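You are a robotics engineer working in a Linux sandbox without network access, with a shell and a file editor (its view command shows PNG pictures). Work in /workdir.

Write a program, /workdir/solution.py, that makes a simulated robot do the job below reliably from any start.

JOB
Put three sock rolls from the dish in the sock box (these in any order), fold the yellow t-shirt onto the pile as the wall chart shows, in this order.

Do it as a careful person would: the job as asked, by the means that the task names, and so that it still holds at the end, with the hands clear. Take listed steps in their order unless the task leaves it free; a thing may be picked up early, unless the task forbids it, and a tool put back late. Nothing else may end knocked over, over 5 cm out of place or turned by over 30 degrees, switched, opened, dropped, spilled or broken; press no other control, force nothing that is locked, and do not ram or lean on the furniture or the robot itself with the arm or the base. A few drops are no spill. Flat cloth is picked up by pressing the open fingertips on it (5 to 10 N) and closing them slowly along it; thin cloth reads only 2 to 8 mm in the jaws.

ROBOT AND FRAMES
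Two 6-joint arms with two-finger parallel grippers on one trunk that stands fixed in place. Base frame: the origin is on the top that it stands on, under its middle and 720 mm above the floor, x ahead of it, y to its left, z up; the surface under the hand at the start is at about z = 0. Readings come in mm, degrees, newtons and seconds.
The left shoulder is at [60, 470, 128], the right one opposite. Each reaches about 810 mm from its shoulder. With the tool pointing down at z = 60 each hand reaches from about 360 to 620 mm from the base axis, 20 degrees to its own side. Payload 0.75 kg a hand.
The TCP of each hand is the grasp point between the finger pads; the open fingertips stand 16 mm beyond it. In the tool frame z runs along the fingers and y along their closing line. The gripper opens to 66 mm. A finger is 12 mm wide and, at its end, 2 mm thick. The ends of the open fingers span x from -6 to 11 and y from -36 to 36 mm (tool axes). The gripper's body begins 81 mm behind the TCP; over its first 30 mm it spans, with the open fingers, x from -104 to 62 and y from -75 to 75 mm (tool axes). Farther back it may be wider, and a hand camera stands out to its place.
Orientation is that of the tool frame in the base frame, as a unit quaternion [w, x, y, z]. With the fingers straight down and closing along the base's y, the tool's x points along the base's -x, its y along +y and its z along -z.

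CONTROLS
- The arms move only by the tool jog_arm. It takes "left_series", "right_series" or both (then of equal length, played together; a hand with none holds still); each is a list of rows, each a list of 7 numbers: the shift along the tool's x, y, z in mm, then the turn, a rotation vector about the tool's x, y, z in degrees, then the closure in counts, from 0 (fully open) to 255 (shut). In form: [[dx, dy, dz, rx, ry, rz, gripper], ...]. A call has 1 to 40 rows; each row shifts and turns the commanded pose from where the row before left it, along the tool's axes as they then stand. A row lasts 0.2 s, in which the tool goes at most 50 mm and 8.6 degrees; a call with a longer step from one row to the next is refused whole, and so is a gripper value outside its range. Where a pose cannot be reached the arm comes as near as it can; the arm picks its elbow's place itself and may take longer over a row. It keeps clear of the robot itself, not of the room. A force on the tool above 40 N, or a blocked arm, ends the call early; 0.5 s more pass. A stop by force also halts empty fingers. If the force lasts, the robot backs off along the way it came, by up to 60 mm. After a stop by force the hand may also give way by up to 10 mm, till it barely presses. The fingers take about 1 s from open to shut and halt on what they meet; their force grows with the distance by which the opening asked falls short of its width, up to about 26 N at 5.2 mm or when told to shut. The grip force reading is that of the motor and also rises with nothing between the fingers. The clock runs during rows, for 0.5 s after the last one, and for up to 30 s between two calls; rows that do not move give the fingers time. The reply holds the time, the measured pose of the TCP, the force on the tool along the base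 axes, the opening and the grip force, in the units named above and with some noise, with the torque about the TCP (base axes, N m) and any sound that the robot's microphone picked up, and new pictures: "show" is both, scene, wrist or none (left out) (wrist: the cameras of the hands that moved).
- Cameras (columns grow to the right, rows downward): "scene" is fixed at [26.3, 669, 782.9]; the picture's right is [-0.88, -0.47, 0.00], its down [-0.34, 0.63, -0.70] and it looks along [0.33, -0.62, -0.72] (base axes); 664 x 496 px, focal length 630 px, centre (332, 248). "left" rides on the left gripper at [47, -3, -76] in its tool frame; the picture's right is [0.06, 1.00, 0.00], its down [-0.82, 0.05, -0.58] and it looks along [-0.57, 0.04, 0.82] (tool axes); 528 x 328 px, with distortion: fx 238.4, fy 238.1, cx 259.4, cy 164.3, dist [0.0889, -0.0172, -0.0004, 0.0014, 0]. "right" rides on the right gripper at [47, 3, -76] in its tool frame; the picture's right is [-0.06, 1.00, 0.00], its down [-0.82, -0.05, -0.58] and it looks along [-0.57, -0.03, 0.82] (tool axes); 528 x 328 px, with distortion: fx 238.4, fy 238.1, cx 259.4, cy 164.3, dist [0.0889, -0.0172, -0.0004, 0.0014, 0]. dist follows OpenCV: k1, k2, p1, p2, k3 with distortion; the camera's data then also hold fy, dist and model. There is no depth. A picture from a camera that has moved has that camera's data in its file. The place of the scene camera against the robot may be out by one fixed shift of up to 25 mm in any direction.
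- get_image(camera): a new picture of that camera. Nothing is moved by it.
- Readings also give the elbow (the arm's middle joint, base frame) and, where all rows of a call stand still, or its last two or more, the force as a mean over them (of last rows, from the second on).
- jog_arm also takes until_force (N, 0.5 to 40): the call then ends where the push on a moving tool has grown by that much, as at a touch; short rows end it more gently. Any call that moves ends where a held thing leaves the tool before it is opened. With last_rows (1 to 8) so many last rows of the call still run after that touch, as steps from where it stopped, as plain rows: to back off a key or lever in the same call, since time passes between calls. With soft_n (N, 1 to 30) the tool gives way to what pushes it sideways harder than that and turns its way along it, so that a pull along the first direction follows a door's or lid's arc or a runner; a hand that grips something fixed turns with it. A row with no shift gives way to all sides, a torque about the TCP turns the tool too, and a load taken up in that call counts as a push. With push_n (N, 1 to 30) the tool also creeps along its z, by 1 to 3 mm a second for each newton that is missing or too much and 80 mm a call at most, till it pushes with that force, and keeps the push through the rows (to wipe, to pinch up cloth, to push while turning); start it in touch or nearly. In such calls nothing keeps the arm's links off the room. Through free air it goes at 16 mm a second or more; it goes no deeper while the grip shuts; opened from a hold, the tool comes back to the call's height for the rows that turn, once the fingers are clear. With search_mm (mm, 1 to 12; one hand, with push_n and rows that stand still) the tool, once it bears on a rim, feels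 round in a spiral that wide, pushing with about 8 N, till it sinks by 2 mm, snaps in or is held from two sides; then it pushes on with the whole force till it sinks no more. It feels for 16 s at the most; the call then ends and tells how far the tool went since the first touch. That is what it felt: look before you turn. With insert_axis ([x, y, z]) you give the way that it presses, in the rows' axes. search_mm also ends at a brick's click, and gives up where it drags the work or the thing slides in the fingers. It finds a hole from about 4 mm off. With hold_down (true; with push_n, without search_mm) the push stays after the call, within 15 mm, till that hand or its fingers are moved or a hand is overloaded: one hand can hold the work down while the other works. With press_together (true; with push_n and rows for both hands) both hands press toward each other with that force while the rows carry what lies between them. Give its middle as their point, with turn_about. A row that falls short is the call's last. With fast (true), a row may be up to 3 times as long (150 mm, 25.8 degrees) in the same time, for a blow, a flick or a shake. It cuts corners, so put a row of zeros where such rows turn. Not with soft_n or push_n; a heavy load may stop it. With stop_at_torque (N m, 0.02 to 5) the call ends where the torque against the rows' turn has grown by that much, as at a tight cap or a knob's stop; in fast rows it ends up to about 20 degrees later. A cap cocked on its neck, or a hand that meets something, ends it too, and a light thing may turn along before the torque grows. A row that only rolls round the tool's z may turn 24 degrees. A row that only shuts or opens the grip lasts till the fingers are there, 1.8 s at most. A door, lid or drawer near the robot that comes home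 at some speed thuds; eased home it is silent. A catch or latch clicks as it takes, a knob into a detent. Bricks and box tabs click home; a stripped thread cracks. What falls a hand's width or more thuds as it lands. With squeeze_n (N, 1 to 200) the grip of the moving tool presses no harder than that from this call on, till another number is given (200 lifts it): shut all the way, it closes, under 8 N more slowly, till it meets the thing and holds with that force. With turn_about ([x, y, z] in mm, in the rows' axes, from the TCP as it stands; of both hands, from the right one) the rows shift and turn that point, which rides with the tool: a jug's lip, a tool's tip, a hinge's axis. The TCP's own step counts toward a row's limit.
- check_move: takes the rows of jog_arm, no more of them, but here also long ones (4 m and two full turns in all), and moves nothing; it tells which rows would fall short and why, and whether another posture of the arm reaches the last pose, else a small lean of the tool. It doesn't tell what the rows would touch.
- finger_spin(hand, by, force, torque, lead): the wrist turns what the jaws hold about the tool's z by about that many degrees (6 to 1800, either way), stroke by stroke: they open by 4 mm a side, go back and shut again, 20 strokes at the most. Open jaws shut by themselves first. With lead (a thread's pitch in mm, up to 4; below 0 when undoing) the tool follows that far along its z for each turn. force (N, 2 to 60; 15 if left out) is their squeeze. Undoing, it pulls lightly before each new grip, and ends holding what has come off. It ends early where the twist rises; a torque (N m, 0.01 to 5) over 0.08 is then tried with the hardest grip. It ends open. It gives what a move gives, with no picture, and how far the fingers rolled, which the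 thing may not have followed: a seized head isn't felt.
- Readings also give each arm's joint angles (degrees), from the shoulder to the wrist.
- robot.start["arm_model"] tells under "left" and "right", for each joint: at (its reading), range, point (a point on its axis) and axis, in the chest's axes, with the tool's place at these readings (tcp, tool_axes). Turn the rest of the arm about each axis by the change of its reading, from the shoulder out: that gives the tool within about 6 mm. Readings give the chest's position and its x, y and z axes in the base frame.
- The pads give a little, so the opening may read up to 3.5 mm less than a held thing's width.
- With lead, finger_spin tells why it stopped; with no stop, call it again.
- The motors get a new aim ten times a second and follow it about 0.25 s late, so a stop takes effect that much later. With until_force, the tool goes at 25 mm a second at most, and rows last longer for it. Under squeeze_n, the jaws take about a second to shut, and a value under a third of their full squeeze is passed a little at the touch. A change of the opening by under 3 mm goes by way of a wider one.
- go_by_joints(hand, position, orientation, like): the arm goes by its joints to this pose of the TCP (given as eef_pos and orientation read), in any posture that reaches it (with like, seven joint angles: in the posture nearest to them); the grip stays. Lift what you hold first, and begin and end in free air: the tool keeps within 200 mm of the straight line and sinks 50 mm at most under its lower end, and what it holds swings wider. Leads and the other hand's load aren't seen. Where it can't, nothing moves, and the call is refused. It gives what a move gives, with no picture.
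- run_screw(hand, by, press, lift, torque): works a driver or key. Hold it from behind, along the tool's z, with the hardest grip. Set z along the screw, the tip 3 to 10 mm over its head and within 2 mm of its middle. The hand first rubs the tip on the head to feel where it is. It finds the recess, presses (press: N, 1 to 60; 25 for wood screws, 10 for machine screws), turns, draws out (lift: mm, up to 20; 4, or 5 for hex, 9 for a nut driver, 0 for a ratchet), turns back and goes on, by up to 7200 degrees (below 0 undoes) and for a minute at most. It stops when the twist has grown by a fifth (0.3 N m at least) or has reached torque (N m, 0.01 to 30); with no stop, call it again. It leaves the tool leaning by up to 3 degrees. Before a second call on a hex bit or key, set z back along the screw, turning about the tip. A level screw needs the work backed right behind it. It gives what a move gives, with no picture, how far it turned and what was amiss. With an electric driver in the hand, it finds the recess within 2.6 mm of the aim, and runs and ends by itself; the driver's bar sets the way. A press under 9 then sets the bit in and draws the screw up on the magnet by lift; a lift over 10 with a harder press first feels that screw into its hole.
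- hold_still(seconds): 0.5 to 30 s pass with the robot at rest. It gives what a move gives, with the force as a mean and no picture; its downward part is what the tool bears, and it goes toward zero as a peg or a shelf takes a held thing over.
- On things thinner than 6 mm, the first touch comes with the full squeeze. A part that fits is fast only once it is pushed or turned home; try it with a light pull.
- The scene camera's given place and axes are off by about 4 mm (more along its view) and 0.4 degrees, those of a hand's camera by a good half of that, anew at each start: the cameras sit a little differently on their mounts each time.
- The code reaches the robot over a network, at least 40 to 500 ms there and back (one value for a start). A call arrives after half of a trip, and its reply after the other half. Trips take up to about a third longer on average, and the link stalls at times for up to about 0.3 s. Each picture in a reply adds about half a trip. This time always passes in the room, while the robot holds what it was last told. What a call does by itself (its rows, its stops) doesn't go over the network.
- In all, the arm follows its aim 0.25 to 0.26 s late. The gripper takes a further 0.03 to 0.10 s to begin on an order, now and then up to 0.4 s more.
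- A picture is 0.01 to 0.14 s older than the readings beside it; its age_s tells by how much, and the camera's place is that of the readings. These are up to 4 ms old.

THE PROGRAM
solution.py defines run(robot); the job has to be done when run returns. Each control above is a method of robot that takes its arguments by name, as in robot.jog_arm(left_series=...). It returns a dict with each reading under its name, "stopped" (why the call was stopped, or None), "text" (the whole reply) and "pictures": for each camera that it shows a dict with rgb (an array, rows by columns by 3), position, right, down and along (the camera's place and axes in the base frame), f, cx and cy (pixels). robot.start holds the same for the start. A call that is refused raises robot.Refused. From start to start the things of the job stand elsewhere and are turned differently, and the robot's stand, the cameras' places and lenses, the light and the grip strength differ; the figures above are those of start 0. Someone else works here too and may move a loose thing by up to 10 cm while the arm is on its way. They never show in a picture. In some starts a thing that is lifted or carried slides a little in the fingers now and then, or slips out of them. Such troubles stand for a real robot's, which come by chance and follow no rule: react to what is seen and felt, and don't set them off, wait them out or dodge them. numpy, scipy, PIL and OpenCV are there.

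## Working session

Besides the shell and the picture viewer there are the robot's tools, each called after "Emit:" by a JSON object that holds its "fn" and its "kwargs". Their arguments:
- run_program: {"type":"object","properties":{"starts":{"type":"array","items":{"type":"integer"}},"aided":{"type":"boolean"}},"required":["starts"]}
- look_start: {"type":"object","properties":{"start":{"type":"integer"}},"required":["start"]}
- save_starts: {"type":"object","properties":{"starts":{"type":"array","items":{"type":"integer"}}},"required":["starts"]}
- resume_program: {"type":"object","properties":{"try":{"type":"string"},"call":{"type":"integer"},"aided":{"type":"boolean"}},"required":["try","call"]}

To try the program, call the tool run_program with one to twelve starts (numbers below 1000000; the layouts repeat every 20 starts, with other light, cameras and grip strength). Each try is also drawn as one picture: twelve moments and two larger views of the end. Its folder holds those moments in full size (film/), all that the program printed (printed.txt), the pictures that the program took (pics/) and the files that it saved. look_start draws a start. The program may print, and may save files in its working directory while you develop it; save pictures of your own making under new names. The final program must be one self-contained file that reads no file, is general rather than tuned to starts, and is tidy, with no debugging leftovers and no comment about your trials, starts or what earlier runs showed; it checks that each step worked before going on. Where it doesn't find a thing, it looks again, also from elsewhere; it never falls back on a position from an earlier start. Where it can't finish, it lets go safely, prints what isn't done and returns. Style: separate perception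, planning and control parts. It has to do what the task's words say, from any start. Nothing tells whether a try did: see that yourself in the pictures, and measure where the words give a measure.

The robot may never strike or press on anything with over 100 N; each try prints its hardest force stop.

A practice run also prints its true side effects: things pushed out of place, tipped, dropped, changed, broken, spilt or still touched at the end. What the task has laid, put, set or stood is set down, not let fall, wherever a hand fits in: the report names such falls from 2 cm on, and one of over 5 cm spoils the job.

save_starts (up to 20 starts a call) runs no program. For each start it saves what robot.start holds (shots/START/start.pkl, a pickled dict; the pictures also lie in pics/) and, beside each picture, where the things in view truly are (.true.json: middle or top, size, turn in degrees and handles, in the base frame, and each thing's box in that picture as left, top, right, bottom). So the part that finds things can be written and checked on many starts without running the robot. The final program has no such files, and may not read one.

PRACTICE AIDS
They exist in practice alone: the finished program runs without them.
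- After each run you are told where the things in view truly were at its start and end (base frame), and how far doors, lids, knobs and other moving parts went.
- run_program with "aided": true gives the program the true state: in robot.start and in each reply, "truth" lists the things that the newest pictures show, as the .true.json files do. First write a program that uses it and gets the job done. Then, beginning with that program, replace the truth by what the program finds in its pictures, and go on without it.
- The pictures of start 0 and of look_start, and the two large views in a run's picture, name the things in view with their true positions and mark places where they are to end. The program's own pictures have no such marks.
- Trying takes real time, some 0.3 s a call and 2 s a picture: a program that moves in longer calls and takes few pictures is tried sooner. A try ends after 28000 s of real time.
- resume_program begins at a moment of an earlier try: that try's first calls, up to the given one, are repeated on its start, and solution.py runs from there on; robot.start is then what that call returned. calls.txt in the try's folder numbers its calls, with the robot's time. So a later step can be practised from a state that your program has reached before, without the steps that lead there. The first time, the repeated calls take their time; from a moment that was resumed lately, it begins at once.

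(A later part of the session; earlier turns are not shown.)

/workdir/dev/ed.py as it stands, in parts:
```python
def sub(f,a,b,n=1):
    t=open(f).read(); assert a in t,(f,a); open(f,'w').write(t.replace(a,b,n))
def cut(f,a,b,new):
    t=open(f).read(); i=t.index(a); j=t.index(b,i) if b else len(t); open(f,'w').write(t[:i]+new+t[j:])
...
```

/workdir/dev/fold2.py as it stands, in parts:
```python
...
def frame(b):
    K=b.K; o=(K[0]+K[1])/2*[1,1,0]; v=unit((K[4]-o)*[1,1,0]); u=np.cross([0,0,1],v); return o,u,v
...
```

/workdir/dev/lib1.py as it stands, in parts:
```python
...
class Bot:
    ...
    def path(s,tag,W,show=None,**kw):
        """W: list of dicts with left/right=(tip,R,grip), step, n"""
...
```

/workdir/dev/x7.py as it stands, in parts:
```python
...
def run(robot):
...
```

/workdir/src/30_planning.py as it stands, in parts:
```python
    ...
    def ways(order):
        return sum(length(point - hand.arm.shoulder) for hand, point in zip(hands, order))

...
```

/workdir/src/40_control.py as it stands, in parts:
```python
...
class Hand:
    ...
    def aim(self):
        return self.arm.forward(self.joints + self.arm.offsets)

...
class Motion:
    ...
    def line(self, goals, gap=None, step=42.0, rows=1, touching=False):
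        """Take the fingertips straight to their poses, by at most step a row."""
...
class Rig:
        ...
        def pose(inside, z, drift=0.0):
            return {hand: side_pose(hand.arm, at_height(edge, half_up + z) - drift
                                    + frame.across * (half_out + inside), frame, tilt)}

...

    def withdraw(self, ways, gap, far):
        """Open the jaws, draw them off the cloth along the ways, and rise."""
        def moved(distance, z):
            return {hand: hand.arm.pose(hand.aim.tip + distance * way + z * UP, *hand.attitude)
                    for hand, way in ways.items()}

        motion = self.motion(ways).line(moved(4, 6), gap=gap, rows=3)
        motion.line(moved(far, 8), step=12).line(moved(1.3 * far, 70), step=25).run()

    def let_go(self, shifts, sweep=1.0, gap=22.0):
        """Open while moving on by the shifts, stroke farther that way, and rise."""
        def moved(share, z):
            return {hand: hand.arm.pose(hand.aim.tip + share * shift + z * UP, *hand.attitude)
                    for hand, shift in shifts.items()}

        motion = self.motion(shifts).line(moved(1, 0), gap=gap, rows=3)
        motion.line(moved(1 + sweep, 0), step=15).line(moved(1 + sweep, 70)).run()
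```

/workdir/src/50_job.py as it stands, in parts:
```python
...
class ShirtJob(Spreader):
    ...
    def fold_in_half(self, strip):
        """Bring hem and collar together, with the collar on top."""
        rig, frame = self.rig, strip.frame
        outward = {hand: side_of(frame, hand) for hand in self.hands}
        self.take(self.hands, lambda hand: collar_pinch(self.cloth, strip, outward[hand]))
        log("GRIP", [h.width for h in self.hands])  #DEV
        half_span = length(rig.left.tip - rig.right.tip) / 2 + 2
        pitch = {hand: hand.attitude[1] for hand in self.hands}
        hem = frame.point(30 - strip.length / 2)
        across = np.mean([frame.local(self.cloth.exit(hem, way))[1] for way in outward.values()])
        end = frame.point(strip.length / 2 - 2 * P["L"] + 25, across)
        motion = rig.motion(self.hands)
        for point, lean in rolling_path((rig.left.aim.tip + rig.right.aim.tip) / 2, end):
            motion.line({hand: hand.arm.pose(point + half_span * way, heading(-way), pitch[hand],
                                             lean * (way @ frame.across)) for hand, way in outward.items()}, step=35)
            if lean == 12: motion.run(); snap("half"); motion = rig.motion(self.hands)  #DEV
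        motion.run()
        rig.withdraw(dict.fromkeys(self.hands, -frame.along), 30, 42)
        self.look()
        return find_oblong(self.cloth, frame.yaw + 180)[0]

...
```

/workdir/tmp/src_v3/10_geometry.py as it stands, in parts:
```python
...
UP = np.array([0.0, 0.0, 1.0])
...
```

```bash
cd /workdir && cat dev/res.py dev/x7.py dev/proxy.py build.sh dev/ed.py
```

```text
P=dict(dip=8,slant=0,fd=26,roll=85,rise=.7,sa=305,fa=18,L=224)
def cheat_face(job,shirt):
    if START<0: return True
    S=job.rig.robot.truth.get('small yellow t-shirt')
    if S: c=np.array(S['own_corners']); log('FACEDOWN',np.cross(S['neck']-c[0],c[1]-c[0])[2]>0,*shirt.origin[:2].round(1),round(shirt.yaw,1))
def save_state(arms):
    if START>=0: pickle.dump({'arms':[np.r_[a.offsets,a.camera_error,a.table_tint] for a in arms]},open('state.pkl','wb'))
def restore(robot,src):
    rig=Rig(robot); st=pickle.load(open('/workdir/runs/'+src+'/state.pkl','rb'))
    if START>=0: pickle.dump(st,open('state.pkl','wb'))
    for h,v in zip(rig.hands,st['arms']): h.arm.offsets,h.arm.camera_error,h.arm.table_tint=v[:6],v[6:12],v[12:]
    return ShirtJob(rig)
def begin(robot,socks=False):
    rig=Rig(robot); views=[]
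    for q in SURVEY+[OVERVIEW]: views+=rig.look_from(rig.postures(q))
    arms=[h.arm for h in rig.hands]; log('calib',calibrate(views,arms),*[np.r_[a.offsets,a.camera_error] for a in arms])
    for a in arms: learn_table_tint(views,a)
    save_state(arms)
    if socks: log('SOCKS',SockJob(rig).run())
    return ShirtJob(rig)
def pat(job,K):
    rig=job.rig; h=rig.right; F=K.frame; yaw=h.arm.easy_yaw(F.origin,F.yaw+90); at=lambda a,c,z:{h:h.arm.pose(F.point(a,c*(K.width/2-24),z),yaw)}
    rig.approach(at(-55,-1,70),gap=50); m=rig.motion([h])
    for a,c in((-55,-1),(35,-1),(35,1),(-55,1)): m.line(at(a,c,62)).line(at(a,c,6),step=20).rest(2).line(at(a,c,62),step=25)
    m.run()
def run(robot):
    job=begin(robot); rng=np.random.default_rng(abs(START)); K=None
    for cyc in range(3):
        k=(START+4*cyc)%12; j=START%12
        P.update(roll=[65,85,110][k%3],fd=[18,26][(j//2+cyc)%2],sa=[300,320][(j//4+cyc)%2],dip=[4,10][int(rng.integers(2))],rise=[.5,.8][int(rng.integers(2))],fa=[10,22][int(rng.integers(2))])
        BOW[1]=[4,10][j//6]; log('P',cyc,*[f'{a}={P[a]}' for a in('roll','fd','sa','dip','rise','fa')],BOW[1])
        try:
            if K: K0,K=K,None; job.unfold(K0)
        except StepFailed as t: job.recover(t)
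        try:
            K=job.fold_in_half(job.fold_sides(job.spread())); pile=job.find_pile(); K=job.line_up(K,pile); K=job.inspect(K.frame,0)
            if cyc==0: pat(job,K); K=job.inspect(K.frame,0); job.look()
            if cyc==2:
                job.stack(K,pile.frame); K=job.inspect(pile.frame,PILE_TOP); snap('end'); log('RESULT',np.array([*pile.frame.local(K.frame.origin),wrap(K.frame.yaw-pile.frame.yaw)]))
                job.take_off(K); job.look()
        except StepFailed as t: job.recover(t)
# ===== dev logging =====
import os, sys, time, pickle, traceback
np.set_printoptions(precision=1, suppress=True, linewidth=220)
cv2.setNumThreads(1)
START = int(re.findall(r'start(\d+)', os.getcwd())[-1]) if 'start' in os.getcwd() else -1
def log(*a):
    if START < 0: return print(*a)
    with open('log.txt', 'a') as f: print(*a, file=f)
class Proxy:
    me = None
    def __init__(s, robot):
        s.r, s.n, s.t0, s.truth, s.rig = robot, 0, time.time(), {}, None
        s.Refused = robot.Refused; s.start = robot.start; Proxy.me = s
        if 'left_width' not in s.start: s.start = robot.hold_still(seconds=0.5); s.n = 1
        s.last = s.start; s.rec('start', s.start)
    def tag(s):
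        f = sys._getframe(2); names = []
        while f and len(names) < 2:
            n = f.f_code.co_name
            if n not in ('jog', 'run', 'look_from') and n[0] not in '<_' and not (n == 'look' and 'hand' in f.f_locals): names.append(n)
            f = f.f_back
        return '.'.join(names[::-1])
    def rec(s, tag, r, rows=0):
        d = {k: v for k, v in {**{k: v for k, v in s.last.items() if k not in ('pictures', 'truth')}, **r}.items() if k != 'arm_model'}; d['tag'] = tag; d['n'] = s.n
        d['pictures'] = {c: dict(p, rgb=cv2.imencode('.png' if c != 'scene' else '.jpg', p['rgb'])[1]) for c, p in (r.get('pictures') or {}).items()}
        if s.rig: d['offsets'] = {h.name: h.arm.offsets.copy() for h in s.rig.hands}; d['aim'] = {h.name: (h.joints.copy(), h.sense.copy(), h.gap) for h in s.rig.hands}
        for t in r.get('truth') or []: s.truth[t['name']] = t
        with open('log.pkl', 'ab') as f: pickle.dump(d, f)
        out = []
        if 'left_width' in r:
            s.last = r
            for h in (s.rig.hands if s.rig else []):
                h.reading = r; out.append(f"| {h.name[0]} {h.tip.round().astype(int)} e{(h.tip - h.aim.tip).round().astype(int)} F{h.force.round().astype(int)} w{h.width}")
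        log(s.n, tag, f"r{rows} t{r.get('time_s')} real{time.time() - s.t0:.0f}" if out else '', (r.get('stopped') or '')[:70], *out); s.n += 1
    def jog_arm(s, **k):
        r = s.r.jog_arm(**k); s.rec(s.tag(), r, len(k.get('left_series') or k['right_series'])); return r
    def get_image(s, **k):
        r = s.r.get_image(**k); s.rec(s.tag() + ' img', r); return r
    def hold_still(s, **k):
        r = s.r.hold_still(**k); s.rec(s.tag(), r); return r
def snap(tag, cam='scene'):
    s = Proxy.me; r = s.r.get_image(camera=cam); s.rec('snap ' + tag, r)
    S = s.truth.get('small yellow t-shirt')
    if S and any(t['name'] == S['name'] for t in r.get('truth') or []): log('    truth', np.array(S['own_corners'] + [S['neck']]).astype(int).tolist(), 'top', S['top_z'], 'c', S['centre'])
_init = Rig.__init__
def _rig_init(self, robot): _init(self, robot); robot.rig = self
Rig.__init__ = _rig_init
_run = run
def run(robot):
    try: _run(Proxy(robot))
    except Exception: log(traceback.format_exc()); print(traceback.format_exc().splitlines()[-1][:150])
#!/bin/bash
# build.sh [dev files...]  (no args: final)
cd /workdir
python3 - "$@" <<'P'
import sys,glob,re
parts=[open(f).read().strip('\n') for f in sorted(glob.glob('src/*.py'))]
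if len(sys.argv)>1: parts+=[open(f).read().strip('\n') for f in sys.argv[1:] if f!='dev']+[open('dev/proxy.py').read()]
t='\n\n\n'.join(parts).rstrip('\n')+'\n'
if len(sys.argv)==1: t=''.join(l for l in t.splitlines(True) if not l.rstrip().endswith('#DEV'))
open('solution.py','w').write(t); compile(t,'solution.py','exec'); print('built',t.count('\n'),'lines')
P
def sub(f,a,b,n=1):
    t=open(f).read(); assert a in t,(f,a); open(f,'w').write(t.replace(a,b,n))
def cut(f,a,b,new):
    t=open(f).read(); i=t.index(a); j=t.index(b,i) if b else len(t); open(f,'w').write(t[:i]+new+t[j:])
def add(f,new): open(f,'a').write(new)
H,G,P,L,C,J=['/workdir/src/'+n for n in('00_head.py','10_geometry.py','20_perception.py','30_planning.py','40_control.py','50_job.py')]
X='/workdir/dev/x3.py'
```

```bash
cd /workdir && cat src/20_perception.py
```

```text
# ---------------------------------------------------------------------------
# Perception: pictures and calibration
# ---------------------------------------------------------------------------

# A finger's corners in tool axes, y counted outward from its pad.
FINGER = np.array([[-7, -1.5, 17], [12, -1.5, 17], [-7, 4, 17], [12, 4, 17],
                   [-40, 10, -58], [31, 6, -58], [-40, 40, -58], [31, 30, -58]], float)


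def disc(radius):
    return cv2.getStructuringElement(cv2.MORPH_ELLIPSE, (2 * radius + 1,) * 2)


def opened(mask, radius):
    return cv2.morphologyEx(mask.astype(np.uint8), cv2.MORPH_OPEN, disc(radius)) > 0


def grown(mask, radius):
    return cv2.dilate(mask.astype(np.uint8), disc(radius)) > 0


def blobs(mask, least):
    """The connected parts of a mask with at least so many cells, largest first."""
    _, labels, stats, _ = cv2.connectedComponentsWithStats(mask.astype(np.uint8))
    sizes = stats[:, cv2.CC_STAT_AREA]
    return [labels == k for k in np.argsort(-sizes) if k > 0 and sizes[k] >= least]


class View:
    """A hand camera's picture, placed by the arm's calibrated joints."""

    def __init__(self, picture, arm, joints, gap):
        self.rgb, self.arm, self.joints = np.asarray(picture["rgb"]), arm, joints
        self.lens = np.array([[picture["f"], 0, picture["cx"]], [0, picture["fy"], picture["cy"]],
                              [0, 0, 1]], float)
        self.distortion = np.array(picture["dist"], float)
        tool = arm.forward(joints)
        self.mount = Pose(tool.axes.T @ (picture["position"] - tool.tip),
                          tool.axes.T @ np.array([picture[k] for k in ("right", "down", "along")]).T)
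        self.clear = self._clear_of_fingers(gap)

    def camera(self):
        tool = self.arm.forward(self.joints + self.arm.offsets)
        twist, shift = self.arm.camera_error.reshape(2, 3)
        return tool.tip + tool.axes @ (self.mount.tip + shift), tool.axes @ self.mount.axes @ turn(*twist)

    def _pixels(self, seen):
        """Pixels of points given in the camera's axes."""
        flat = seen[..., :2] / np.maximum(seen[..., 2:], 1.0)
        r2 = np.minimum((flat * flat).sum(-1, keepdims=True), 3.0)
        flat = flat * (1 + self.distortion[0] * r2 + self.distortion[1] * r2 * r2)
        return flat * self.lens.diagonal()[:2] + self.lens[:2, 2]

    def _clear_of_fingers(self, gap):
        clear = np.pad(np.ones(np.subtract(self.rgb.shape[:2], 2), np.uint8), 1)
        for side in (1, -1):
            corners = (FINGER + [0, gap / 2, 0]) * [1, side, 1] - TIP
            pixels = self._pixels((corners - self.mount.tip) @ self.mount.axes)
            cv2.fillConvexPoly(clear, cv2.convexHull(pixels.astype(np.int32)), 0)
        return clear > 0

    def project(self, points):
        origin, axes = self.camera()
        return self._pixels((points - origin) @ axes)

    def bearings(self, pixels):
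        """Unit rays through pixels, in the camera's axes."""
        flat = cv2.undistortPoints(np.reshape(pixels, (-1, 1, 2)).astype(float), self.lens, self.distortion)
        rays = np.c_[flat[:, 0], np.ones(len(flat))]
        return rays / np.linalg.norm(rays, axis=1, keepdims=True)

    def tints(self):
        """The log ratios red to green and green to blue, which shadows hardly change."""
        return -np.diff(np.log(cv2.GaussianBlur(self.rgb.astype(np.float32), (0, 0), 0.8) + 6))

    def robot_parts(self):
        """Pixels that show the fingers or something else dark and grey."""
        red, yellow = np.moveaxis(self.tints(), 2, 0)
        dark = (self.rgb.max(2) < 62) & (np.abs(red - 0.1) < 0.22) & (np.abs(yellow - 0.1) < 0.25)
        return ~self.clear | opened(dark, 3)

    def sample(self, image, points):
        """The image's values where the points of a two-dimensional array appear; 0 outside."""
        pixels = np.clip(self.project(points), -9, 9999).astype(np.float32)
        return cv2.remap(image.astype(np.float32), pixels[..., 0], pixels[..., 1], cv2.INTER_LINEAR)


def common_rays(views):
    """Pairs of rays to the same spot from two views, as view indices and bearings."""
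    sift, matcher = cv2.SIFT_create(nfeatures=900, contrastThreshold=0.02), cv2.BFMatcher()
    features = {}
    for index, view in enumerate(views):
        usable = ~grown(view.robot_parts(), 5)
        points, marks = sift.detectAndCompute(view.rgb[..., 1].copy(), usable.astype(np.uint8))
        if len(points) > 1:
            features[index] = view.bearings([p.pt for p in points]), np.sqrt(marks)
    pairs = []
    for i, j in combinations(features, 2):
        for best, second in matcher.knnMatch(features[i][1], features[j][1], k=2):
            if best.distance < 0.75 * second.distance:
                pairs.append((i, j, features[i][0][best.queryIdx], features[j][0][best.trainIdx]))
    return [np.array(column) for column in zip(*pairs)]


def calibrate(views, arms):
    """Set the joint and camera errors at which the rays to common spots meet; tell how many do."""
    first, second, bearings_a, bearings_b = common_rays(views)
    likely = np.tile([0.8, 0.4, 0.4, 2.0, 1.5, 2.5] + [0.15] * 3 + [1.5] * 3, len(arms))

    def misses(errors):
        for arm, part in zip(arms, errors.reshape(-1, 2, 6)):
            arm.offsets, arm.camera_error = part
        origins, axes = map(np.array, zip(*(view.camera() for view in views)))
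        a = np.einsum("nij,nj->ni", axes[first], bearings_a)
        b = np.einsum("nij,nj->ni", axes[second], bearings_b)
        base = origins[second] - origins[first]
        plane_a, plane_b = np.cross(base, a), np.cross(base, b)
        return np.degrees((plane_a * b).sum(1) / np.sqrt((plane_a ** 2 + plane_b ** 2).sum(1) + 1))

    errors = np.zeros(len(likely))
    for slack in (4.0, 2.0, 1.0, 0.5, 0.3, 0.2, 0.2, 0.2):
        excess = (misses(errors) / slack) ** 2
        weights = 1 / (slack * np.sqrt((1 + excess) * (1 + excess / 4)))
        errors = least_squares(lambda x: np.r_[weights * misses(x), x / likely], errors,
                               x_scale=likely, max_nfev=4).x
    return int((np.abs(misses(errors)) < 0.3).sum())


# ---------------------------------------------------------------------------
# Perception: things on the table
# ---------------------------------------------------------------------------

CELL = 2.0
GRID = np.stack(np.meshgrid(np.arange(-60, 690, CELL), np.arange(-640, 590, CELL), 0.0,
                            indexing="ij"), -1)[:, :, 0]

# Positive where a pixel's tints, less the table's, are those of the colour.
COLOURS = {
    "yellow": lambda red, yellow: yellow - 0.27,
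    "red": lambda red, yellow: np.minimum(red - 0.36, -yellow),
    "pink": lambda red, yellow: np.minimum(red - 0.05, -yellow - 0.22),
    "blue": lambda red, yellow: -red - 0.36,
    "neither shirt nor table": lambda red, yellow: np.maximum(-red - 0.25, -yellow - 0.17),
}
SOCK_AREA, SOCK_MIDDLE, BOX_RIM, PILE_TOP = 2500.0, 22.0, 55.0, 42.0

# Half of the spread shirt's outline without the sleeve, from the middle of the hem.
HALF_WIDTH, SHIRT_LENGTH = 156.0, 428.0
HEM_END = [(0, 0), (0, HALF_WIDTH), (110, HALF_WIDTH)]
INSIDE_FLANK = [(110, 148), (258, 148), (380, 126)]
COLLAR_END = [(415, 0), (SHIRT_LENGTH, 55), (398, 120)]

NECKLINE_SHOWS = 1.5

Block = namedtuple("Block", "frame length width")


def learn_table_tint(views, arm):
    samples = []
    for view in (view for view in views if view.arm is arm):
        spots = GRID[80:350:4, 50:570:4]
        samples.append(view.sample(view.tints(), spots)[view.sample(view.clear, spots) > 0.99])
    arm.table_tint = np.median(np.concatenate(samples), axis=0)


def colour_at(view, colour, points):
    """For a two-dimensional array of points: 1 where the colour shows, -1 where another, 0 unseen."""
    score = COLOURS[colour](*np.moveaxis(view.tints() - view.arm.table_tint, 2, 0))
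    layers = view.sample(np.dstack([score, ~grown(view.robot_parts(), 1)]), points)
    return (np.sign(layers[..., 0]) * (layers[..., 1] > 0.99)).astype(np.int8)


def top_view(view, colour, z=0.0):
    """Where the colour shows on the table's grid, raised to a height."""
    return colour_at(view, colour, GRID + z * UP)


def agreed(views, colour, z):
    """Where some view shows the colour and none shows another."""
    seen = np.array([top_view(view, colour, z) for view in views])
    return (seen.max(0) > 0) & (seen.min(0) >= 0)


def cells_at(points):
    cells = np.clip((np.asarray(points)[..., :2] - GRID[0, 0, :2]) / CELL, 0, np.subtract(GRID.shape[:2], 1))
    return tuple(cells.round().astype(int).T)


def outline_points(*polylines):
    """Evenly spaced (along, across) points on half outlines and on their mirror images."""
    legs = [np.linspace(a, b, int(length(np.subtract(b, a)) / 10), endpoint=False)
            for line in polylines for a, b in zip(line, line[1:])]
    return np.concatenate(legs + [leg * [1, -1] for leg in legs])


class Patch:
    """A connected area on the table's grid."""

    def __init__(self, mask):
        self.mask = mask
        self.area, self.centre = mask.sum() * CELL ** 2, GRID[mask].mean(0)
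        contours, _ = cv2.findContours(mask.astype(np.uint8), cv2.RETR_EXTERNAL, cv2.CHAIN_APPROX_NONE)
        self.contour = max(contours, key=len)
        self.rim = tuple(self.contour[:, 0, ::-1].T)
        self.outline = GRID[self.rim]

    def corners(self):
        hull = cv2.approxPolyDP(cv2.convexHull(self.contour), 5 / CELL, True)
        return GRID[tuple(hull[:, 0, ::-1].T)]

    def covers(self, points):
        return self.mask[cells_at(points)]

    def extreme(self, toward, near=None, within=np.inf):
        """The outline's farthest point in a direction, optionally only of those near a place."""
        points = self.outline
        if near is not None:
            distances = np.linalg.norm(points - at_height(near), axis=1)
            points = points[distances <= max(within, distances.min() + 5)]
        return points[points @ toward >= (points @ toward).max() - 1.5].mean(0)

    def exit(self, start, toward):
        """Where a line through a point, followed in a direction, last leaves the patch."""
        line = Frame(start, heading(toward))
        along, across = line.local(self.outline)
        return line.point(along[np.abs(across) <= np.abs(across).min() + 3].max())

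    def fit(self, frame, template):
        """The frame near the given one that lays the template on the outline, and the gaps."""
        tree = cKDTree(self.outline)

        def gaps(x):
            return tree.query(Frame(x, x[2]).place(template))[0]

        x = minimize(lambda x: np.log1p((gaps(x) / 6) ** 2).mean(), [*frame.origin[:2], frame.yaw],
                     method="Nelder-Mead", options={"xatol": 0.1, "initial_simplex": np.add(
                         [*frame.origin[:2], frame.yaw], np.eye(4, 3) * [8, 8, 2])}).x
        return Frame(x, x[2]), gaps(x)


def largest_patch(mask, least_area):
    parts = blobs(opened(mask, 1), least_area / CELL ** 2)
    return Patch(parts[0]) if parts else None


def find_block(view, colour, low, high):
    """The rectangle round a coloured thing that reaches from one height to another."""
    seen = top_view(view, colour, high)
    patch = largest_patch(seen > 0, 14000)
    if patch is None:
        return None
    upper = patch.outline[~grown(seen == 0, 2)[patch.rim]]
    if len(upper) < 0.85 * len(patch.outline):
        return None
    origin = view.camera()[0]
    lower = origin + (upper - origin) * (origin[2] - low) / (origin[2] - high)

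    def reaches(yaw):
        """How far the outline's rays are sure to be from the middle, toward the four sides."""
        sides = np.array([direction(yaw + angle) for angle in (0, 90, 180, 270)]).T
        return np.minimum((upper - patch.centre) @ sides, (lower - patch.centre) @ sides)

    yaw = cv2.minAreaRect(patch.outline[:, :2].astype(np.float32))[2]
    yaw = least_squares(lambda x: (reaches(x[0]) - x[1:]).max(1),
                        [yaw, *np.percentile(reaches(yaw), 92, axis=0)], loss="cauchy", f_scale=2).x[0]
    front, left, back, right = np.percentile(reaches(yaw), 97, axis=0)
    middle = Frame(patch.centre, yaw).point((front - back) / 2, (left - right) / 2)
    if front + back > left + right:
        return Block(Frame(middle, yaw), front + back, left + right)
    return Block(Frame(middle, yaw + 90), left + right, front + back)


def find_box(view):
    return find_block(view, "blue", 0.0, BOX_RIM)


def find_socks(view):
    """A frame for each sock roll that is seen whole, along its length."""
    seen, socks = top_view(view, "red", SOCK_MIDDLE), []
    unseen = grown(view.sample(view.clear, GRID + SOCK_MIDDLE * UP) < 0.99, 1)
    for blob in blobs(opened(seen > 0, 2), 0.5 * SOCK_AREA / CELL ** 2):
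        points = GRID[blob]
        ray = unit(view.camera()[0] - points.mean(0))
        count = max(1, round(len(points) * CELL ** 2 * ray[2] / SOCK_AREA))
        if count > 3 or unseen[blob].sum() > 12:
            continue
        _, labels, _ = cv2.kmeans(points.astype(np.float32), count, None,
                                  (cv2.TERM_CRITERIA_MAX_ITER, 20, 0), 4, cv2.KMEANS_PP_CENTERS)
        for part in (points[labels[:, 0] == k] for k in range(count)):
            slant = ray[:2] / ray[2] * 9.0  # the roll's height smears it along the line of sight
            spread = np.cov(part[:, :2].T) - np.outer(slant, slant)
            socks.append(Frame(part.mean(0), heading(np.linalg.eigh(spread)[1][:, 1])))
    return socks


def collar_first(view, colour, block, z):
    """The block turned so that it points at the end where the shoulders slope off."""
    along, across = block.frame.local(GRID)
    ends = (np.abs(np.abs(along) - block.length / 2 + 10) < 10) & (np.abs(across) < block.width / 2)
    bare = ends & (top_view(view, colour, z) < 0)
    if bare[along > 0].sum() >= bare[along < 0].sum():
        return block
    return block._replace(frame=Frame(block.frame.origin, block.frame.yaw + 180))


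def find_pile(view):
    pile = find_block(view, "pink", PILE_TOP - 16, PILE_TOP - 5)
    return pile and collar_first(view, "pink", pile, PILE_TOP - 8)


class Clutter:
    """Where other things stand on the table. What the shirt covers stays as it was last seen."""

    def __init__(self):
        self.distances = np.full(GRID.shape[:2], np.inf)

    def update(self, views, cloth):
        taken = opened(agreed(views, "neither shirt nor table", 8.0), 3)
        taken |= (self.distances == 0) & grown(cloth.mask, 3)
        self.distances = CELL * cv2.distanceTransform((~taken).astype(np.uint8), cv2.DIST_L2, 5)

    def room(self, points):
        return self.distances[cells_at(points)].min()


# ---------------------------------------------------------------------------
# Perception: the shirt
# ---------------------------------------------------------------------------

def find_cloth(views, z=4.0):
    return largest_patch(agreed(views, "yellow", z), 6000)


def hangs_under(view, tip):
    """Whether cloth hangs in the air under a point."""
    spots = np.array([[tip + [x, 0, -z] for x in range(-90, 91, 10)] for z in range(200, 321, 20)])
    return (colour_at(view, "yellow", spots) > 0).mean() > 0.1


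def refine_cloth(cloth, view, z=4.0):
    """The footprint with what a view from close by shows of it put in."""
    seen = top_view(view, "yellow", z)
    near = np.linalg.norm(GRID - at_height(view.camera()[0]), axis=2) < 150
    return largest_patch(np.where(near & (seen != 0), seen > 0, cloth.mask), 6000) or cloth


def find_hem(cloth):
    """A frame at the cloth's squarest end of the hem's width, pointing into it."""
    best, least = None, 6.5
    for a, b in combinations(cloth.corners() if cloth.area > 65000 else [], 2):
        if abs(length(b - a) - 2 * HALF_WIDTH) < 50:
            frame = Frame((a + b) / 2, heading(b - a) + 90)
            frame = Frame(frame.origin, frame.yaw + 180 * (frame.local(cloth.centre)[0] < 0))
            if frame.local(cloth.outline)[0].min() > -45:
                frame, gaps = cloth.fit(frame, outline_points(HEM_END))
                if gaps.mean() < least:
                    best, least = frame, gaps.mean()
    log("hem", best and (round(least, 1), best.origin, round(best.yaw)), cloth.area)  #DEV
    return best


def find_flat_shirt(cloth, hem, slack):
    """The frame from the hem's middle toward the collar, if the body lies flat."""
    frame, gaps = cloth.fit(hem, outline_points(HEM_END, COLLAR_END))
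    lacking = 1 - cloth.covers(frame.place(outline_points(INSIDE_FLANK))).mean()
    log("body", frame.origin, round(frame.yaw, 1), gaps.mean().round(1), round(lacking, 2))  #DEV
    return frame if gaps.mean() < 4.5 * slack and lacking < 0.07 * slack ** 2 else None


def find_neckline(view, shirt, z=3.0, leeway=14):
    """How clearly a thin dark line follows the deep curve of the collar's front, and where across."""
    half = 56 + leeway
    spots = np.stack(np.meshgrid(np.arange(320.0, 420), np.arange(-half, half + 1), indexing="ij"), -1)
    shade = np.log(view.sample(view.rgb[..., 1], shirt.place(spots) + z * UP) + 6)
    lines = cv2.GaussianBlur(shade, (0, 0), 3.0) - cv2.GaussianBlur(shade, (0, 0), 1.2)
    across, middles = np.arange(-36, 37), np.arange(-leeway, leeway + 1, 2)
    curves = [[lines[low + (bend * across ** 2).astype(int), half + middle + across] for middle in middles]
              for low in range(42 - leeway, 40 + leeway) for bend in (0.009, 0.011, 0.0135)]
    strengths = np.percentile(curves, 35, axis=2).max(0) / np.median(np.abs(lines))
    return strengths.max(), middles[strengths.argmax()]


def edge_distance(view, start, outward):
    """How far from a point the cloth ends in a direction, seen from close by; None if hidden."""
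    spots = np.stack(np.meshgrid(np.arange(45.0, 140), np.arange(-30.0, 31, 5)), -1)
    seen = colour_at(view, "yellow", Frame(start, heading(outward)).place(spots) + 11 * UP)
    ends = [spots[0, k, 0] for line in seen for k in np.flatnonzero(np.diff(line) == -2)[-1:]]
    return float(np.median(ends)) if len(ends) > 3 else None


def find_oblong(cloth, yaw):
    """The rectangle of folded cloth, pointing roughly at a yaw, and how far the outline strays."""
    def strays(x):
        along, across = Frame(x, x[2]).local(cloth.outline)
        return np.maximum(np.abs(along) - x[3], np.abs(across) - x[4])

    reaches = np.percentile(np.abs(Frame(cloth.centre, yaw).local(cloth.outline)), 80, axis=1)
    x = least_squares(strays, [*cloth.centre[:2], yaw, *reaches], loss="cauchy", f_scale=3).x
    frame = Frame(x, x[2])
    collar = np.percentile(frame.local(cloth.outline)[0], 98)
    log("OBLONG", frame.point((collar - x[3]) / 2)[:2], np.array([frame.yaw, collar + x[3], 2 * x[4], strays(x).max(), strays(x).min()]))  #DEV
    return Block(Frame(frame.point((collar - x[3]) / 2), x[2]), collar + x[3], 2 * x[4]), strays(x).max()


def long_axis(cloth, yaw):
    """The heading of the cloth's longer side that is nearer to a yaw."""
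    _, (first, second), angle = cv2.minAreaRect(cloth.outline[:, :2].astype(np.float32))
    return yaw + wrap(angle + 90 * (second > first) - yaw, 180)


def find_heights(views, cloth, base):
    """The heights of the cloth's upper face above a base: those at which the views agree."""
    def grain(view):
        shade = np.log(view.rgb[..., :2].astype(np.float32) + 6).mean(2)
        fine = cv2.GaussianBlur(shade, (0, 0), 0.7) - cv2.GaussianBlur(shade, (0, 0), 3.0)
        return np.dstack([np.tanh(fine / 0.03), ~grown(view.robot_parts(), 4)])

    window = tuple(slice(max(0, cells.min() - 5), cells.max() + 5) for cells in cloth.rim)
    grains, heights, mismatch = [grain(view) for view in views], np.arange(-4.0, 72, 2), []
    for z in base + heights:
        seen = [view.sample(image, GRID[window] + z * UP).T for view, image in zip(views, grains)]
        sums = sum((a[1] * b[1] > 0.99) * np.array([(a[0] - b[0]) ** 2, a[0] ** 2 + b[0] ** 2])
                   for a, b in combinations(seen, 2))
        mismatch.append(np.divide(*gaussian_filter(sums + 1e-7, (0, 2.6, 2.6))).T)
    best = (mismatch + gaussian_filter(mismatch, (2, 6, 6))).argmin(0)
    return gaussian_filter(median_filter(heights[best], 7), 1.5)[~grown(~cloth.mask, 6)[window]]


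Packet = namedtuple("Packet", "frame length width stray lump collar")


def find_packet(views, yaw, base):
    """The folded shirt on a base: its rectangle, what sticks out and stands up, its collar's offset."""
    cloth = find_cloth(views[-1:], base + 18)
    if cloth is None:
        return None
    (frame, long, wide), stray = find_oblong(cloth, yaw)
    heights = find_heights(views, cloth, base)
    strength, collar = find_neckline(views[-1], Frame(frame.point(long / 2 - SHIRT_LENGTH), frame.yaw),
                                     base + 16, 24)
    log("PACKET", base, np.array([long, wide, stray, cloth.area / long / wide * 100, heights.max(), np.median(heights), strength, collar]))  #DEV
    return Packet(frame, long, wide, stray, heights.max() - np.median(heights),
                  collar if strength > NECKLINE_SHOWS else np.inf)
```

```bash
cd /workdir && cat dev/fake.py dev/show.py dev/sum.sh dev/last.sh dev/tops.sh; ls runs | tail -30; nproc
```

```text
"""kinematic smoke test"""
import sys,time; sys.path.insert(0,'/workdir/dev')
from util import *
import solution as S
st=pickle.load(open('/workdir/shots/2/start.pkl','rb'))
class Fake:
    Refused=KeyError
    def __init__(s):
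        s.start=dict(st); s.p={h:np.array(st[h+'_eef_pos']) for h in('left','right')}; s.R={h:q2R(st[h+'_orientation']) for h in s.p}; s.w={h:66 for h in s.p}; s.t=0; s.truth={'small yellow t-shirt':{'centre':[0,-70,0]}}; s.q={}
    def jog_arm(s,**k):
        tr={h:[(s.p[h],s.R[h])] for h in s.p}
        for h in s.p:
            rows=k.get(h+'_series',[]); assert len(rows)<=40; A=S.Arm(1 if h=='left' else -1)
            for r in rows:
                assert np.linalg.norm(r[:3])<=50 and np.linalg.norm(r[3:6])<=8.6 and 0<=r[6]<=255
                s.p[h]=s.p[h]+s.R[h]@r[:3]; s.R[h]=s.R[h]@S.turn(*r[3:6]); s.w[h]=max(66*(1-r[6]/255),36 if s.p[h][1]>225 and h=='left' and W['shirt']<0 else 7)
                q=A.inverse(S.Pose(s.p[h]+s.R[h]@S.TIP,s.R[h]))
                if max(abs(q[5]),abs(q[3]))>172 or q[4]>125 or q[4]<8 or q[1]>69 or (h in s.q and np.abs(q-s.q[h]).max()>35):
                    f=sys._getframe(3); print('  JOINT',h,q.round(),s.q[h].round(),f.f_code.co_name,f.f_back.f_code.co_name,f.f_back.f_back.f_code.co_name)
                s.q[h]=q; tr[h].append((s.p[h],s.R[h]))
        B=np.array([[0,0,10,8],[0,0,-40,30],[0,55,-96,22],[0,-55,-96,22],[-82,0,-100,25],[55,0,-85,30],[0,0,-130,40],[0,0,-200,40]],float); worst=999
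        for i in range(max(map(len,tr.values()))):
            C=[]
            for h in tr:
                p,R=tr[h][min(i,len(tr[h])-1)]; A=S.Arm(1 if h=='left' else -1); q=A.inverse(S.Pose(p+R@S.TIP,R)); e=A.shoulder+A.UPPER*(S.turn(z=q[0])@S.turn(y=q[1]+A.SLANT))[:,2]
                c=p+B[:,:3]@R.T; C.append(np.r_[c,np.linspace(c[-1],e,7)[1:]])
            rad=np.r_[B[:,3],[35]*6]; worst=min(worst,(np.linalg.norm(C[0][:,None]-C[1],axis=2)-rad-rad[:,None]).min(),*[(np.hypot(*c.T[:2])-rad-40).min()+.1 for c in C],*[(690-c[:,0]-rad).min() for c in C],(C[1][:,1]-rad+645).min())
        if worst<12: f=sys._getframe(3); print('  NEAR',round(worst),f.f_code.co_name,f.f_back.f_code.co_name,f.f_back.f_back.f_code.co_name,*s.p.values())
        s.t+=.8+.2*len(k.get('left_series') or k['right_series']); r={'stopped':None,'text':''}
        for h in s.p: r.update({h+'_eef_pos':s.p[h].tolist(),h+'_orientation':np.roll(Rot.from_matrix(s.R[h]).as_quat(),1).tolist(),h+'_width':s.w[h],h+'_wrist_force':[0,0,12]})
        return r
    def get_image(s,camera):
        h=camera; p=dict(st['pictures'][h]); M=s.R[h]@q2R(st[h+'_orientation']).T
        p['position']=s.p[h]+M@(p['position']-st[h+'_eef_pos'])
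        for k in('right','down','along'): p[k]=M@p[k]
        return {'pictures':{h:p}}
W={}
def poly(F,pts):
    pts=pts+[(a,-b) for a,b in pts[::-1]]; m=np.zeros(S.GRID.shape[:2],np.uint8)
    cv2.fillPoly(m,[np.array([((F.point(*p)-S.GRID[0,0])/S.CELL)[1::-1] for p in pts]).round().astype(np.int32)],1); return m
def rect(x,y,yaw,l,w): return poly(S.Frame((x,y),yaw),[(-l/2,w/2),(l/2,w/2)])
FLAT=[(0,156),(258,156),(240,175),(300,225),(392,133),(428,55),(415,1)]
def colour_at(view,colour,points):
    if colour[0] in "bn": m=rect(280,320,90,220,130)
    if colour=='pink': m=poly(S.Frame(W['pile'][:2],W['pile'][2]),[(-114,94),(100,94),(114,55),(100,1)])
    if colour=='red': m=sum(rect(280,320+56*(i-1),0,64,40) if i<W['socks'] else rect(450,250+72*i,0,64,40) for i in range(3))
    if colour=='yellow':
        F=W['F']; seq=[rect(280,-60,60,190,150),poly(S.Frame((300,-40),0),[(0,156),(200,165),(240,220),(260,220)]),poly(F,FLAT)]+[poly(F,FLAT)]*bool(getattr(S,'P',{}).get('shoulder'))+[poly(F,[(0,92),(410,92),(428,55),(415,1)]),poly(F,[(-39,92),(183,92)])]
        seq+=[rect(394,-70,0,220,186)]; m=seq[min(W['shirt'],len(seq)-1)]
    i=np.clip(((points-S.GRID[0,0])[...,:2]/S.CELL).round().astype(int),0,np.subtract(m.shape,1)); return (m[i[...,0],i[...,1]]>0).astype(np.int8)*2-1
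if __name__=='__main__':
    S.colour_at=colour_at; S.calibrate=lambda *a:999; S.snap=lambda *a:0; S.log=print if len(sys.argv)>2 else lambda *a:0
    _l,_p=S.Spreader.look,S.SockJob.put
    def l(s): W['shirt']+=1; _l(s)
    def p(s): _p(s); W['socks']+=1
    S.Spreader.look,S.SockJob.put=l,p; S.hangs_under=lambda *a:False; _s=S.Spreader.spread
    def sp(s): W['shirt']=1; W['up']=W['F'].yaw==0 and W['pile'][0]<400; return _s(s)
    def fu(s,shirt):
        up=W['up']; W['up']=False
        if up: W['F']=S.Frame((572,-40),180); W['shirt']=0
        return up
    S.Spreader.spread,S.Spreader.is_face_up=sp,fu
    for k in range(4):
         S.START=-[12,11,10,9,8,7][k]; k=[0,1,3,2,1,0][k]; W.update(shirt=int(sys.argv[1]),socks=0,F=S.Frame((135,-40),0) if k%2 else S.Frame((572,-40),180),pile=[(282,-434,-3),(440,-450,-31),(400,-445,20),(301,-461,14)][k]); t=time.time(); f=Fake(); S._run(f); print(k,'sim',f.t,'cpu',time.time()-t)
    import resource; print(resource.getrusage(0).ru_maxrss/1024,'MB')
"""show.py runs cols scale cam:tagregex[:slice] ... ; top/topl/topr rectified table; pile(l/r) rectified pile; crop/cropp scene crops"""
import sys,re; sys.path.insert(0,'/workdir/dev')
from util import *; from mont import mont
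ims=[];lab=[]
for d in runs(sys.argv[1]):
  L=load(d); out=[]
  for a in sys.argv[4:]:
    c,t,*sl=a.split(':',2); k={'top':'scene','topl':'left','topr':'right','crop':'scene','cropp':'scene','pile':'right','zoomp':'scene'}.get(c,c)
    R=[r for r in L if re.search(t,f"{r['n']} {r['tag']}") and k in r['pictures']]
    if sl: R=eval(f'R[{sl[0]}]')
    for r in R:
        p=fixed(r,k)
        pile=np.array([t for t in truth0(d) if 'pink' in t['name']][0]['centre'])
        if c.startswith('top'): im=top(p,50,680,-330,250,1.5)
        elif c=='pile': im=top(p,pile[0]-175,pile[0]+175,pile[1]-165,pile[1]+165,1,45)
        elif c in('crop','cropp','zoomp'):
            C=[330,-50,60] if c=='crop' else pile+[0,50,70] if c=='cropp' else pile+[0,0,15]; u,v=project(p,C); s=p['f']/np.linalg.norm(p['position']-C)*{'crop':620,'cropp':560,'zoomp':340}[c]/528
            im=cv2.warpAffine(p['rgb'][...,::-1],np.array([[s,0,u-264*s],[0,s,v-190*s]]),(528,380),flags=cv2.INTER_CUBIC|cv2.WARP_INVERSE_MAP)
        else: im=p['rgb'][...,::-1].copy()
        out.append((r['n'],len(out),im,f"{name(d)[3:]} {r['n']} {r['tag'].replace('snap ','')[-22:]}"))
  for o in sorted(out,key=lambda o:o[:2]): ims.append(o[2]); lab.append(o[3])
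print(len(ims)); mont(ims,'/workdir/tmp/m.png',int(sys.argv[2]),float(sys.argv[3]),lab)
#!/bin/bash
cd /workdir; for d in runs/$1; do echo "== ${d#runs/}"; grep -E "^(${2:-P |STRIP|OBLONG|RESULT|TROUBLE|MISSED|THIN|<run|[A-Za-z]*Error})" $d/log.txt | sed -E 's/ +/ /g; s/\[ /[/g; s/ \]/]/g' | cut -c1-${3:-130}; done
#!/bin/bash
# last.sh cols scale specs... : log + montage of the newest run
cd /workdir; d=$(ls runs | tail -1); grep -vE " img|snap|truth|^0 start" runs/$d/log.txt | sed -E "s/\| ${HIDE:-l} [^|]*//; s/ real[0-9]+//; s/ +/ /g" | cut -c1-170; python3 dev/show.py $d "$@"
#!/bin/bash
cd /workdir; for d in runs/$1; do echo -n "${d#runs/}: "; grep -a -B1 "^    truth" $d/log.txt | grep -av '^--' | paste - - | sed -E 's/^([0-9]+) snap (.).*top ([0-9]+).*/\2\1:\3/' | tr '\n' ' '; echo; done
012_start62
012_start63
013_start57
014_start57
015_start57
016_start57
017_start64
017_start65
017_start66
017_start67
017_start68
017_start69
017_start70
017_start71
017_start72
017_start74
017_start77
017_start80
018_start84
018_start85
018_start86
018_start87
018_start88
018_start89
018_start90
018_start91
018_start92
018_start93
018_start94
018_start95
2
```

```bash
cd /workdir && grep -n "withdraw" -A8 dev/x6.py | head -60; python3 - <<'E'
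import sys; sys.path.insert(0,'dev')
from ed import *
sub(C,"line(moved(1.3 * far, 70), step=25)","line(moved(far, 70), step=25)")
sub(J,"-frame.along), 30, 42)","-frame.along), 30, 38)")
E
./build.sh dev/res.py dev/x7.py && python3 dev/fake.py -1 2>&1 | tail -30
```

```text
33:    rig.withdraw({h:F.along for h in H},30,34); job.look(); return find_oblong(job.cloth,F.yaw)[0]
34-def spin(job,B,goal):
35-    rig=job.rig; h=rig.right; G=B.frame; by=wrap(goal.yaw-G.yaw); by+=np.clip(by/2,-8,8); yaw=h.arm.azimuth(G.origin)-by/2
36-    at=lambda t,z:{h:h.arm.pose(G.origin+t*(goal.origin-G.origin)+z*UP,yaw+t*by)}
37-    rig.approach(at(0,75)); rig.motion([h]).line(at(0,P['spinz']),step=14).rest().run(); m=rig.motion([h])
38-    for t in np.arange(1,13)/12:
39-        m.line(at(t,P['spinz']),touching=True)
40-        if t in(.5,1): m.run(); m=rig.motion([h])
41-    m.line(at(1,80),step=25).run(); job.look(); return find_oblong(job.cloth,long_axis(job.cloth,G.yaw+.85*by))[0]
--
49:        log('THIN',[h.name for h in todo]); rig.withdraw({h:side_of(G,h) for h in todo},24,24)
50-    raise StepFailed('not all layers')
51-def turn_over(job,B,goal):
52-    rig=job.rig; H=job.hands; G=B.frame; v=B.length/2-(SHIRT_LENGTH-HEM_PLACE+20)
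53-    hold_sides(job,H,G,v,-G.along,10)
54-    mid=(H[0].tip+H[1].tip)/2; v,c=G.local(mid); hinge=Frame(G.point(6-B.length/2,c),G.yaw+180); R=v+B.length/2-6; m=rig.motion(H)
55-    u=abs(G.local(H[0].tip)[1]-c)+P['taut']; dv={h:G.local(h.tip)[0]-v for h in H}
56-    paths={h:turning_path(hinge,Frame(goal.point(-105),goal.yaw),R+dv[h]) for h in H}
57-    for k,legs in enumerate(zip(*paths.values())):
--
60:    rig.withdraw({h:goal.across*h.side for h in H},24,24); job.look(); return find_oblong(job.cloth,goal.yaw)[0]
61-def drag(job,B):
62-    rig=job.rig; h=rig.right; pile=job.pile.frame; G=B.frame
63-    hold_sides(job,[h],G,-6,-G.along)
64-    a,c=G.local(h.tip); end=pile.point(a,c-6); m=rig.motion([h])
65-    for left,z,tilt in dragging_path():
66-        m.line({h:side_pose(h.arm,end+pile.across*left+z*UP,pile.across,tilt_within_limit(end+pile.across*(left-12*(left==0)),tilt),-pile.along)},step=22)
67-        if left in(125,0): m.run(); m=rig.motion([h]); snap('drag')
68:    rig.look(h); rig.look(rig.left); rig.withdraw({h:-pile.across},28,12); result(job)
69-def result(job):
70-    rig=job.rig; h=rig.right; pile=job.pile.frame
71-    v,=rig.look_from({h:top_pose(h.arm,pile.point(0,0,40),400)}); snap('end')
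72-    b,s=find_oblong(find_cloth([v],58),pile.yaw); log('RESULT',np.array([*pile.local(b.frame.origin),wrap(b.frame.yaw-pile.yaw),*b[1:],s]))
73-def collar_over(job,F,Ls):
74-    rig=job.rig; H=job.hands; out={h:side_of(F,h) for h in H}; d=P['d']
75-    def plan(h):
76-        e=job.cloth.exit(F.point(Ls-45),out[h]); return Pinch(job.cloth.exit(e-20*out[h],F.along),F.along,d,d+10,28)
--
83:    rig.withdraw({h:-F.along for h in H},30,d+8); job.look(); return find_oblong(job.cloth,F.yaw+180)[0]
84-def stereo(job,G,z):
85-    rig=job.rig; h=rig.right
86-    for p in(-48,-24,-36): rig.look_from({h:viewing_pose(h.arm,G.point(0,0,z),380,h.arm.azimuth(G.origin)-148,p)})
87-def fold(job,S):
88-    B=collar_over(job,*sides(job,S)); finish(job,B)
89-def finish(job,B):
90-    pile=job.pile.frame; o=pile.point(0,400); goal=Frame((np.clip(o[0],280,480),-70),np.clip(pile.yaw,-15,15))
91-    for _ in range(3):
built 1589 lines
  NEAR 5 withdraw fold_in_half run [606.1  43.5 144.5] [ 607.4 -122.1  143.8]
  NEAR 8 look_from look l [199.5 243.1 627.6] [ 198.6 -242.9  628. ]
  NEAR 5 withdraw fold_in_half run [606.1  43.5 144.5] [ 607.4 -122.1  143.8]
  NEAR 8 look_from look l [199.5 243.1 627.6] [ 198.6 -242.9  628. ]
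  NEAR 5 withdraw fold_in_half run [606.1  45.3 144.7] [ 607.5 -124.   143.8]
  NEAR 8 look_from look l [198.6 242.9 628. ] [ 198.6 -242.9  628. ]
0 sim 567.3999999999999 cpu 9.571792364120483
  NEAR 2 withdraw fold_in_half run [ 94.5  36.5 128.7] [  94.5 -114.7  125.8]
  NEAR 3 look_from look l [208.9 240.9 624.1] [ 208.9 -240.9  624.1]
  NEAR 2 withdraw fold_in_half run [ 94.5  36.5 128.7] [  94.5 -114.7  125.8]
  NEAR 3 look_from look l [208.9 240.9 624.1] [ 208.9 -240.9  624.1]
  NEAR 5 withdraw fold_in_half run [ 94.6  37.7 128.1] [  94.5 -115.3  125.7]
  NEAR 6 look_from look l [208.9 240.9 624.1] [ 208.9 -240.9  624.1]
1 sim 577.9999999999998 cpu 8.886550664901733
  NEAR 5 withdraw fold_in_half run [606.1  43.5 144.5] [ 607.4 -122.1  143.8]
  NEAR 8 look_from look l [199.5 243.1 627.6] [ 198.6 -242.9  628. ]
  NEAR 5 withdraw fold_in_half run [606.1  45.3 144.7] [ 607.5 -124.   143.8]
  NEAR 8 look_from look l [198.6 242.9 628. ] [ 198.6 -242.9  628. ]
  NEAR 5 withdraw fold_in_half run [606.1  43.5 144.5] [ 607.4 -122.1  143.8]
  NEAR 8 look_from look l [199.5 243.1 627.6] [ 198.6 -242.9  628. ]
3 sim 616.5999999999997 cpu 9.266471147537231
  NEAR 5 withdraw fold_in_half run [606.1  45.3 144.7] [ 607.5 -124.   143.8]
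  NEAR 8 look_from look l [198.6 242.9 628. ] [ 198.6 -242.9  628. ]
  NEAR 5 withdraw fold_in_half run [606.1  45.3 144.7] [ 607.5 -124.   143.8]
  NEAR 8 look_from look l [198.6 242.9 628. ] [ 198.6 -242.9  628. ]
  NEAR 5 withdraw fold_in_half run [606.1  43.5 144.5] [ 607.4 -122.1  143.8]
  NEAR 8 look_from look l [199.5 243.1 627.6] [ 198.6 -242.9  628. ]
2 sim 570.3999999999997 cpu 8.615401983261108
128.8828125 MB
```

```bash
cd /workdir && python3 - <<'E'
import sys; sys.path.insert(0,'dev')
from ed import *
cut(C,"    def withdraw(","    def let_go(",'''    def withdraw(self, ways, gap, far):
        """Open the jaws, draw them off the cloth along the ways, and rise upright."""
        def moved(distance, z, lean):
            return {hand: hand.arm.pose(hand.aim.tip + distance * way + z * UP,
                                        *np.multiply(hand.attitude, [1, 1, lean]))
                    for hand, way in ways.items()}

        motion = self.motion(ways).line(moved(4, 6, 1), gap=gap, rows=3)
        motion.line(moved(far, 8, 0.6), step=12).line(moved(far, 70, 0), step=25).run()

''')
E
./build.sh dev/res.py dev/x7.py && python3 dev/fake.py -1 2>&1 | tail -30
```

```text
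built 1590 lines
  NEAR 5 withdraw fold_in_half run [606.1  43.5 144.5] [ 604.2 -117.2  144.4]
  NEAR 5 withdraw fold_in_half run [606.1  43.5 144.5] [ 604.2 -117.2  144.4]
  NEAR 5 withdraw fold_in_half run [606.1  45.3 144.7] [ 604.2 -119.1  144.4]
0 sim 568.1999999999998 cpu 8.969116926193237
1 sim 576.5999999999998 cpu 9.190656423568726
  NEAR 5 withdraw fold_in_half run [606.1  43.5 144.5] [ 604.2 -117.2  144.4]
  NEAR 5 withdraw fold_in_half run [606.1  45.3 144.7] [ 604.2 -119.1  144.4]
  NEAR 5 withdraw fold_in_half run [606.1  43.5 144.5] [ 604.2 -117.2  144.4]
3 sim 617.7999999999997 cpu 9.328330039978027
  NEAR 5 withdraw fold_in_half run [606.1  45.3 144.7] [ 604.2 -119.1  144.4]
  NEAR 5 withdraw fold_in_half run [606.1  45.3 144.7] [ 604.2 -119.1  144.4]
  NEAR 5 withdraw fold_in_half run [606.1  43.5 144.5] [ 604.2 -117.2  144.4]
2 sim 570.9999999999998 cpu 7.894133806228638
128.890625 MB
```

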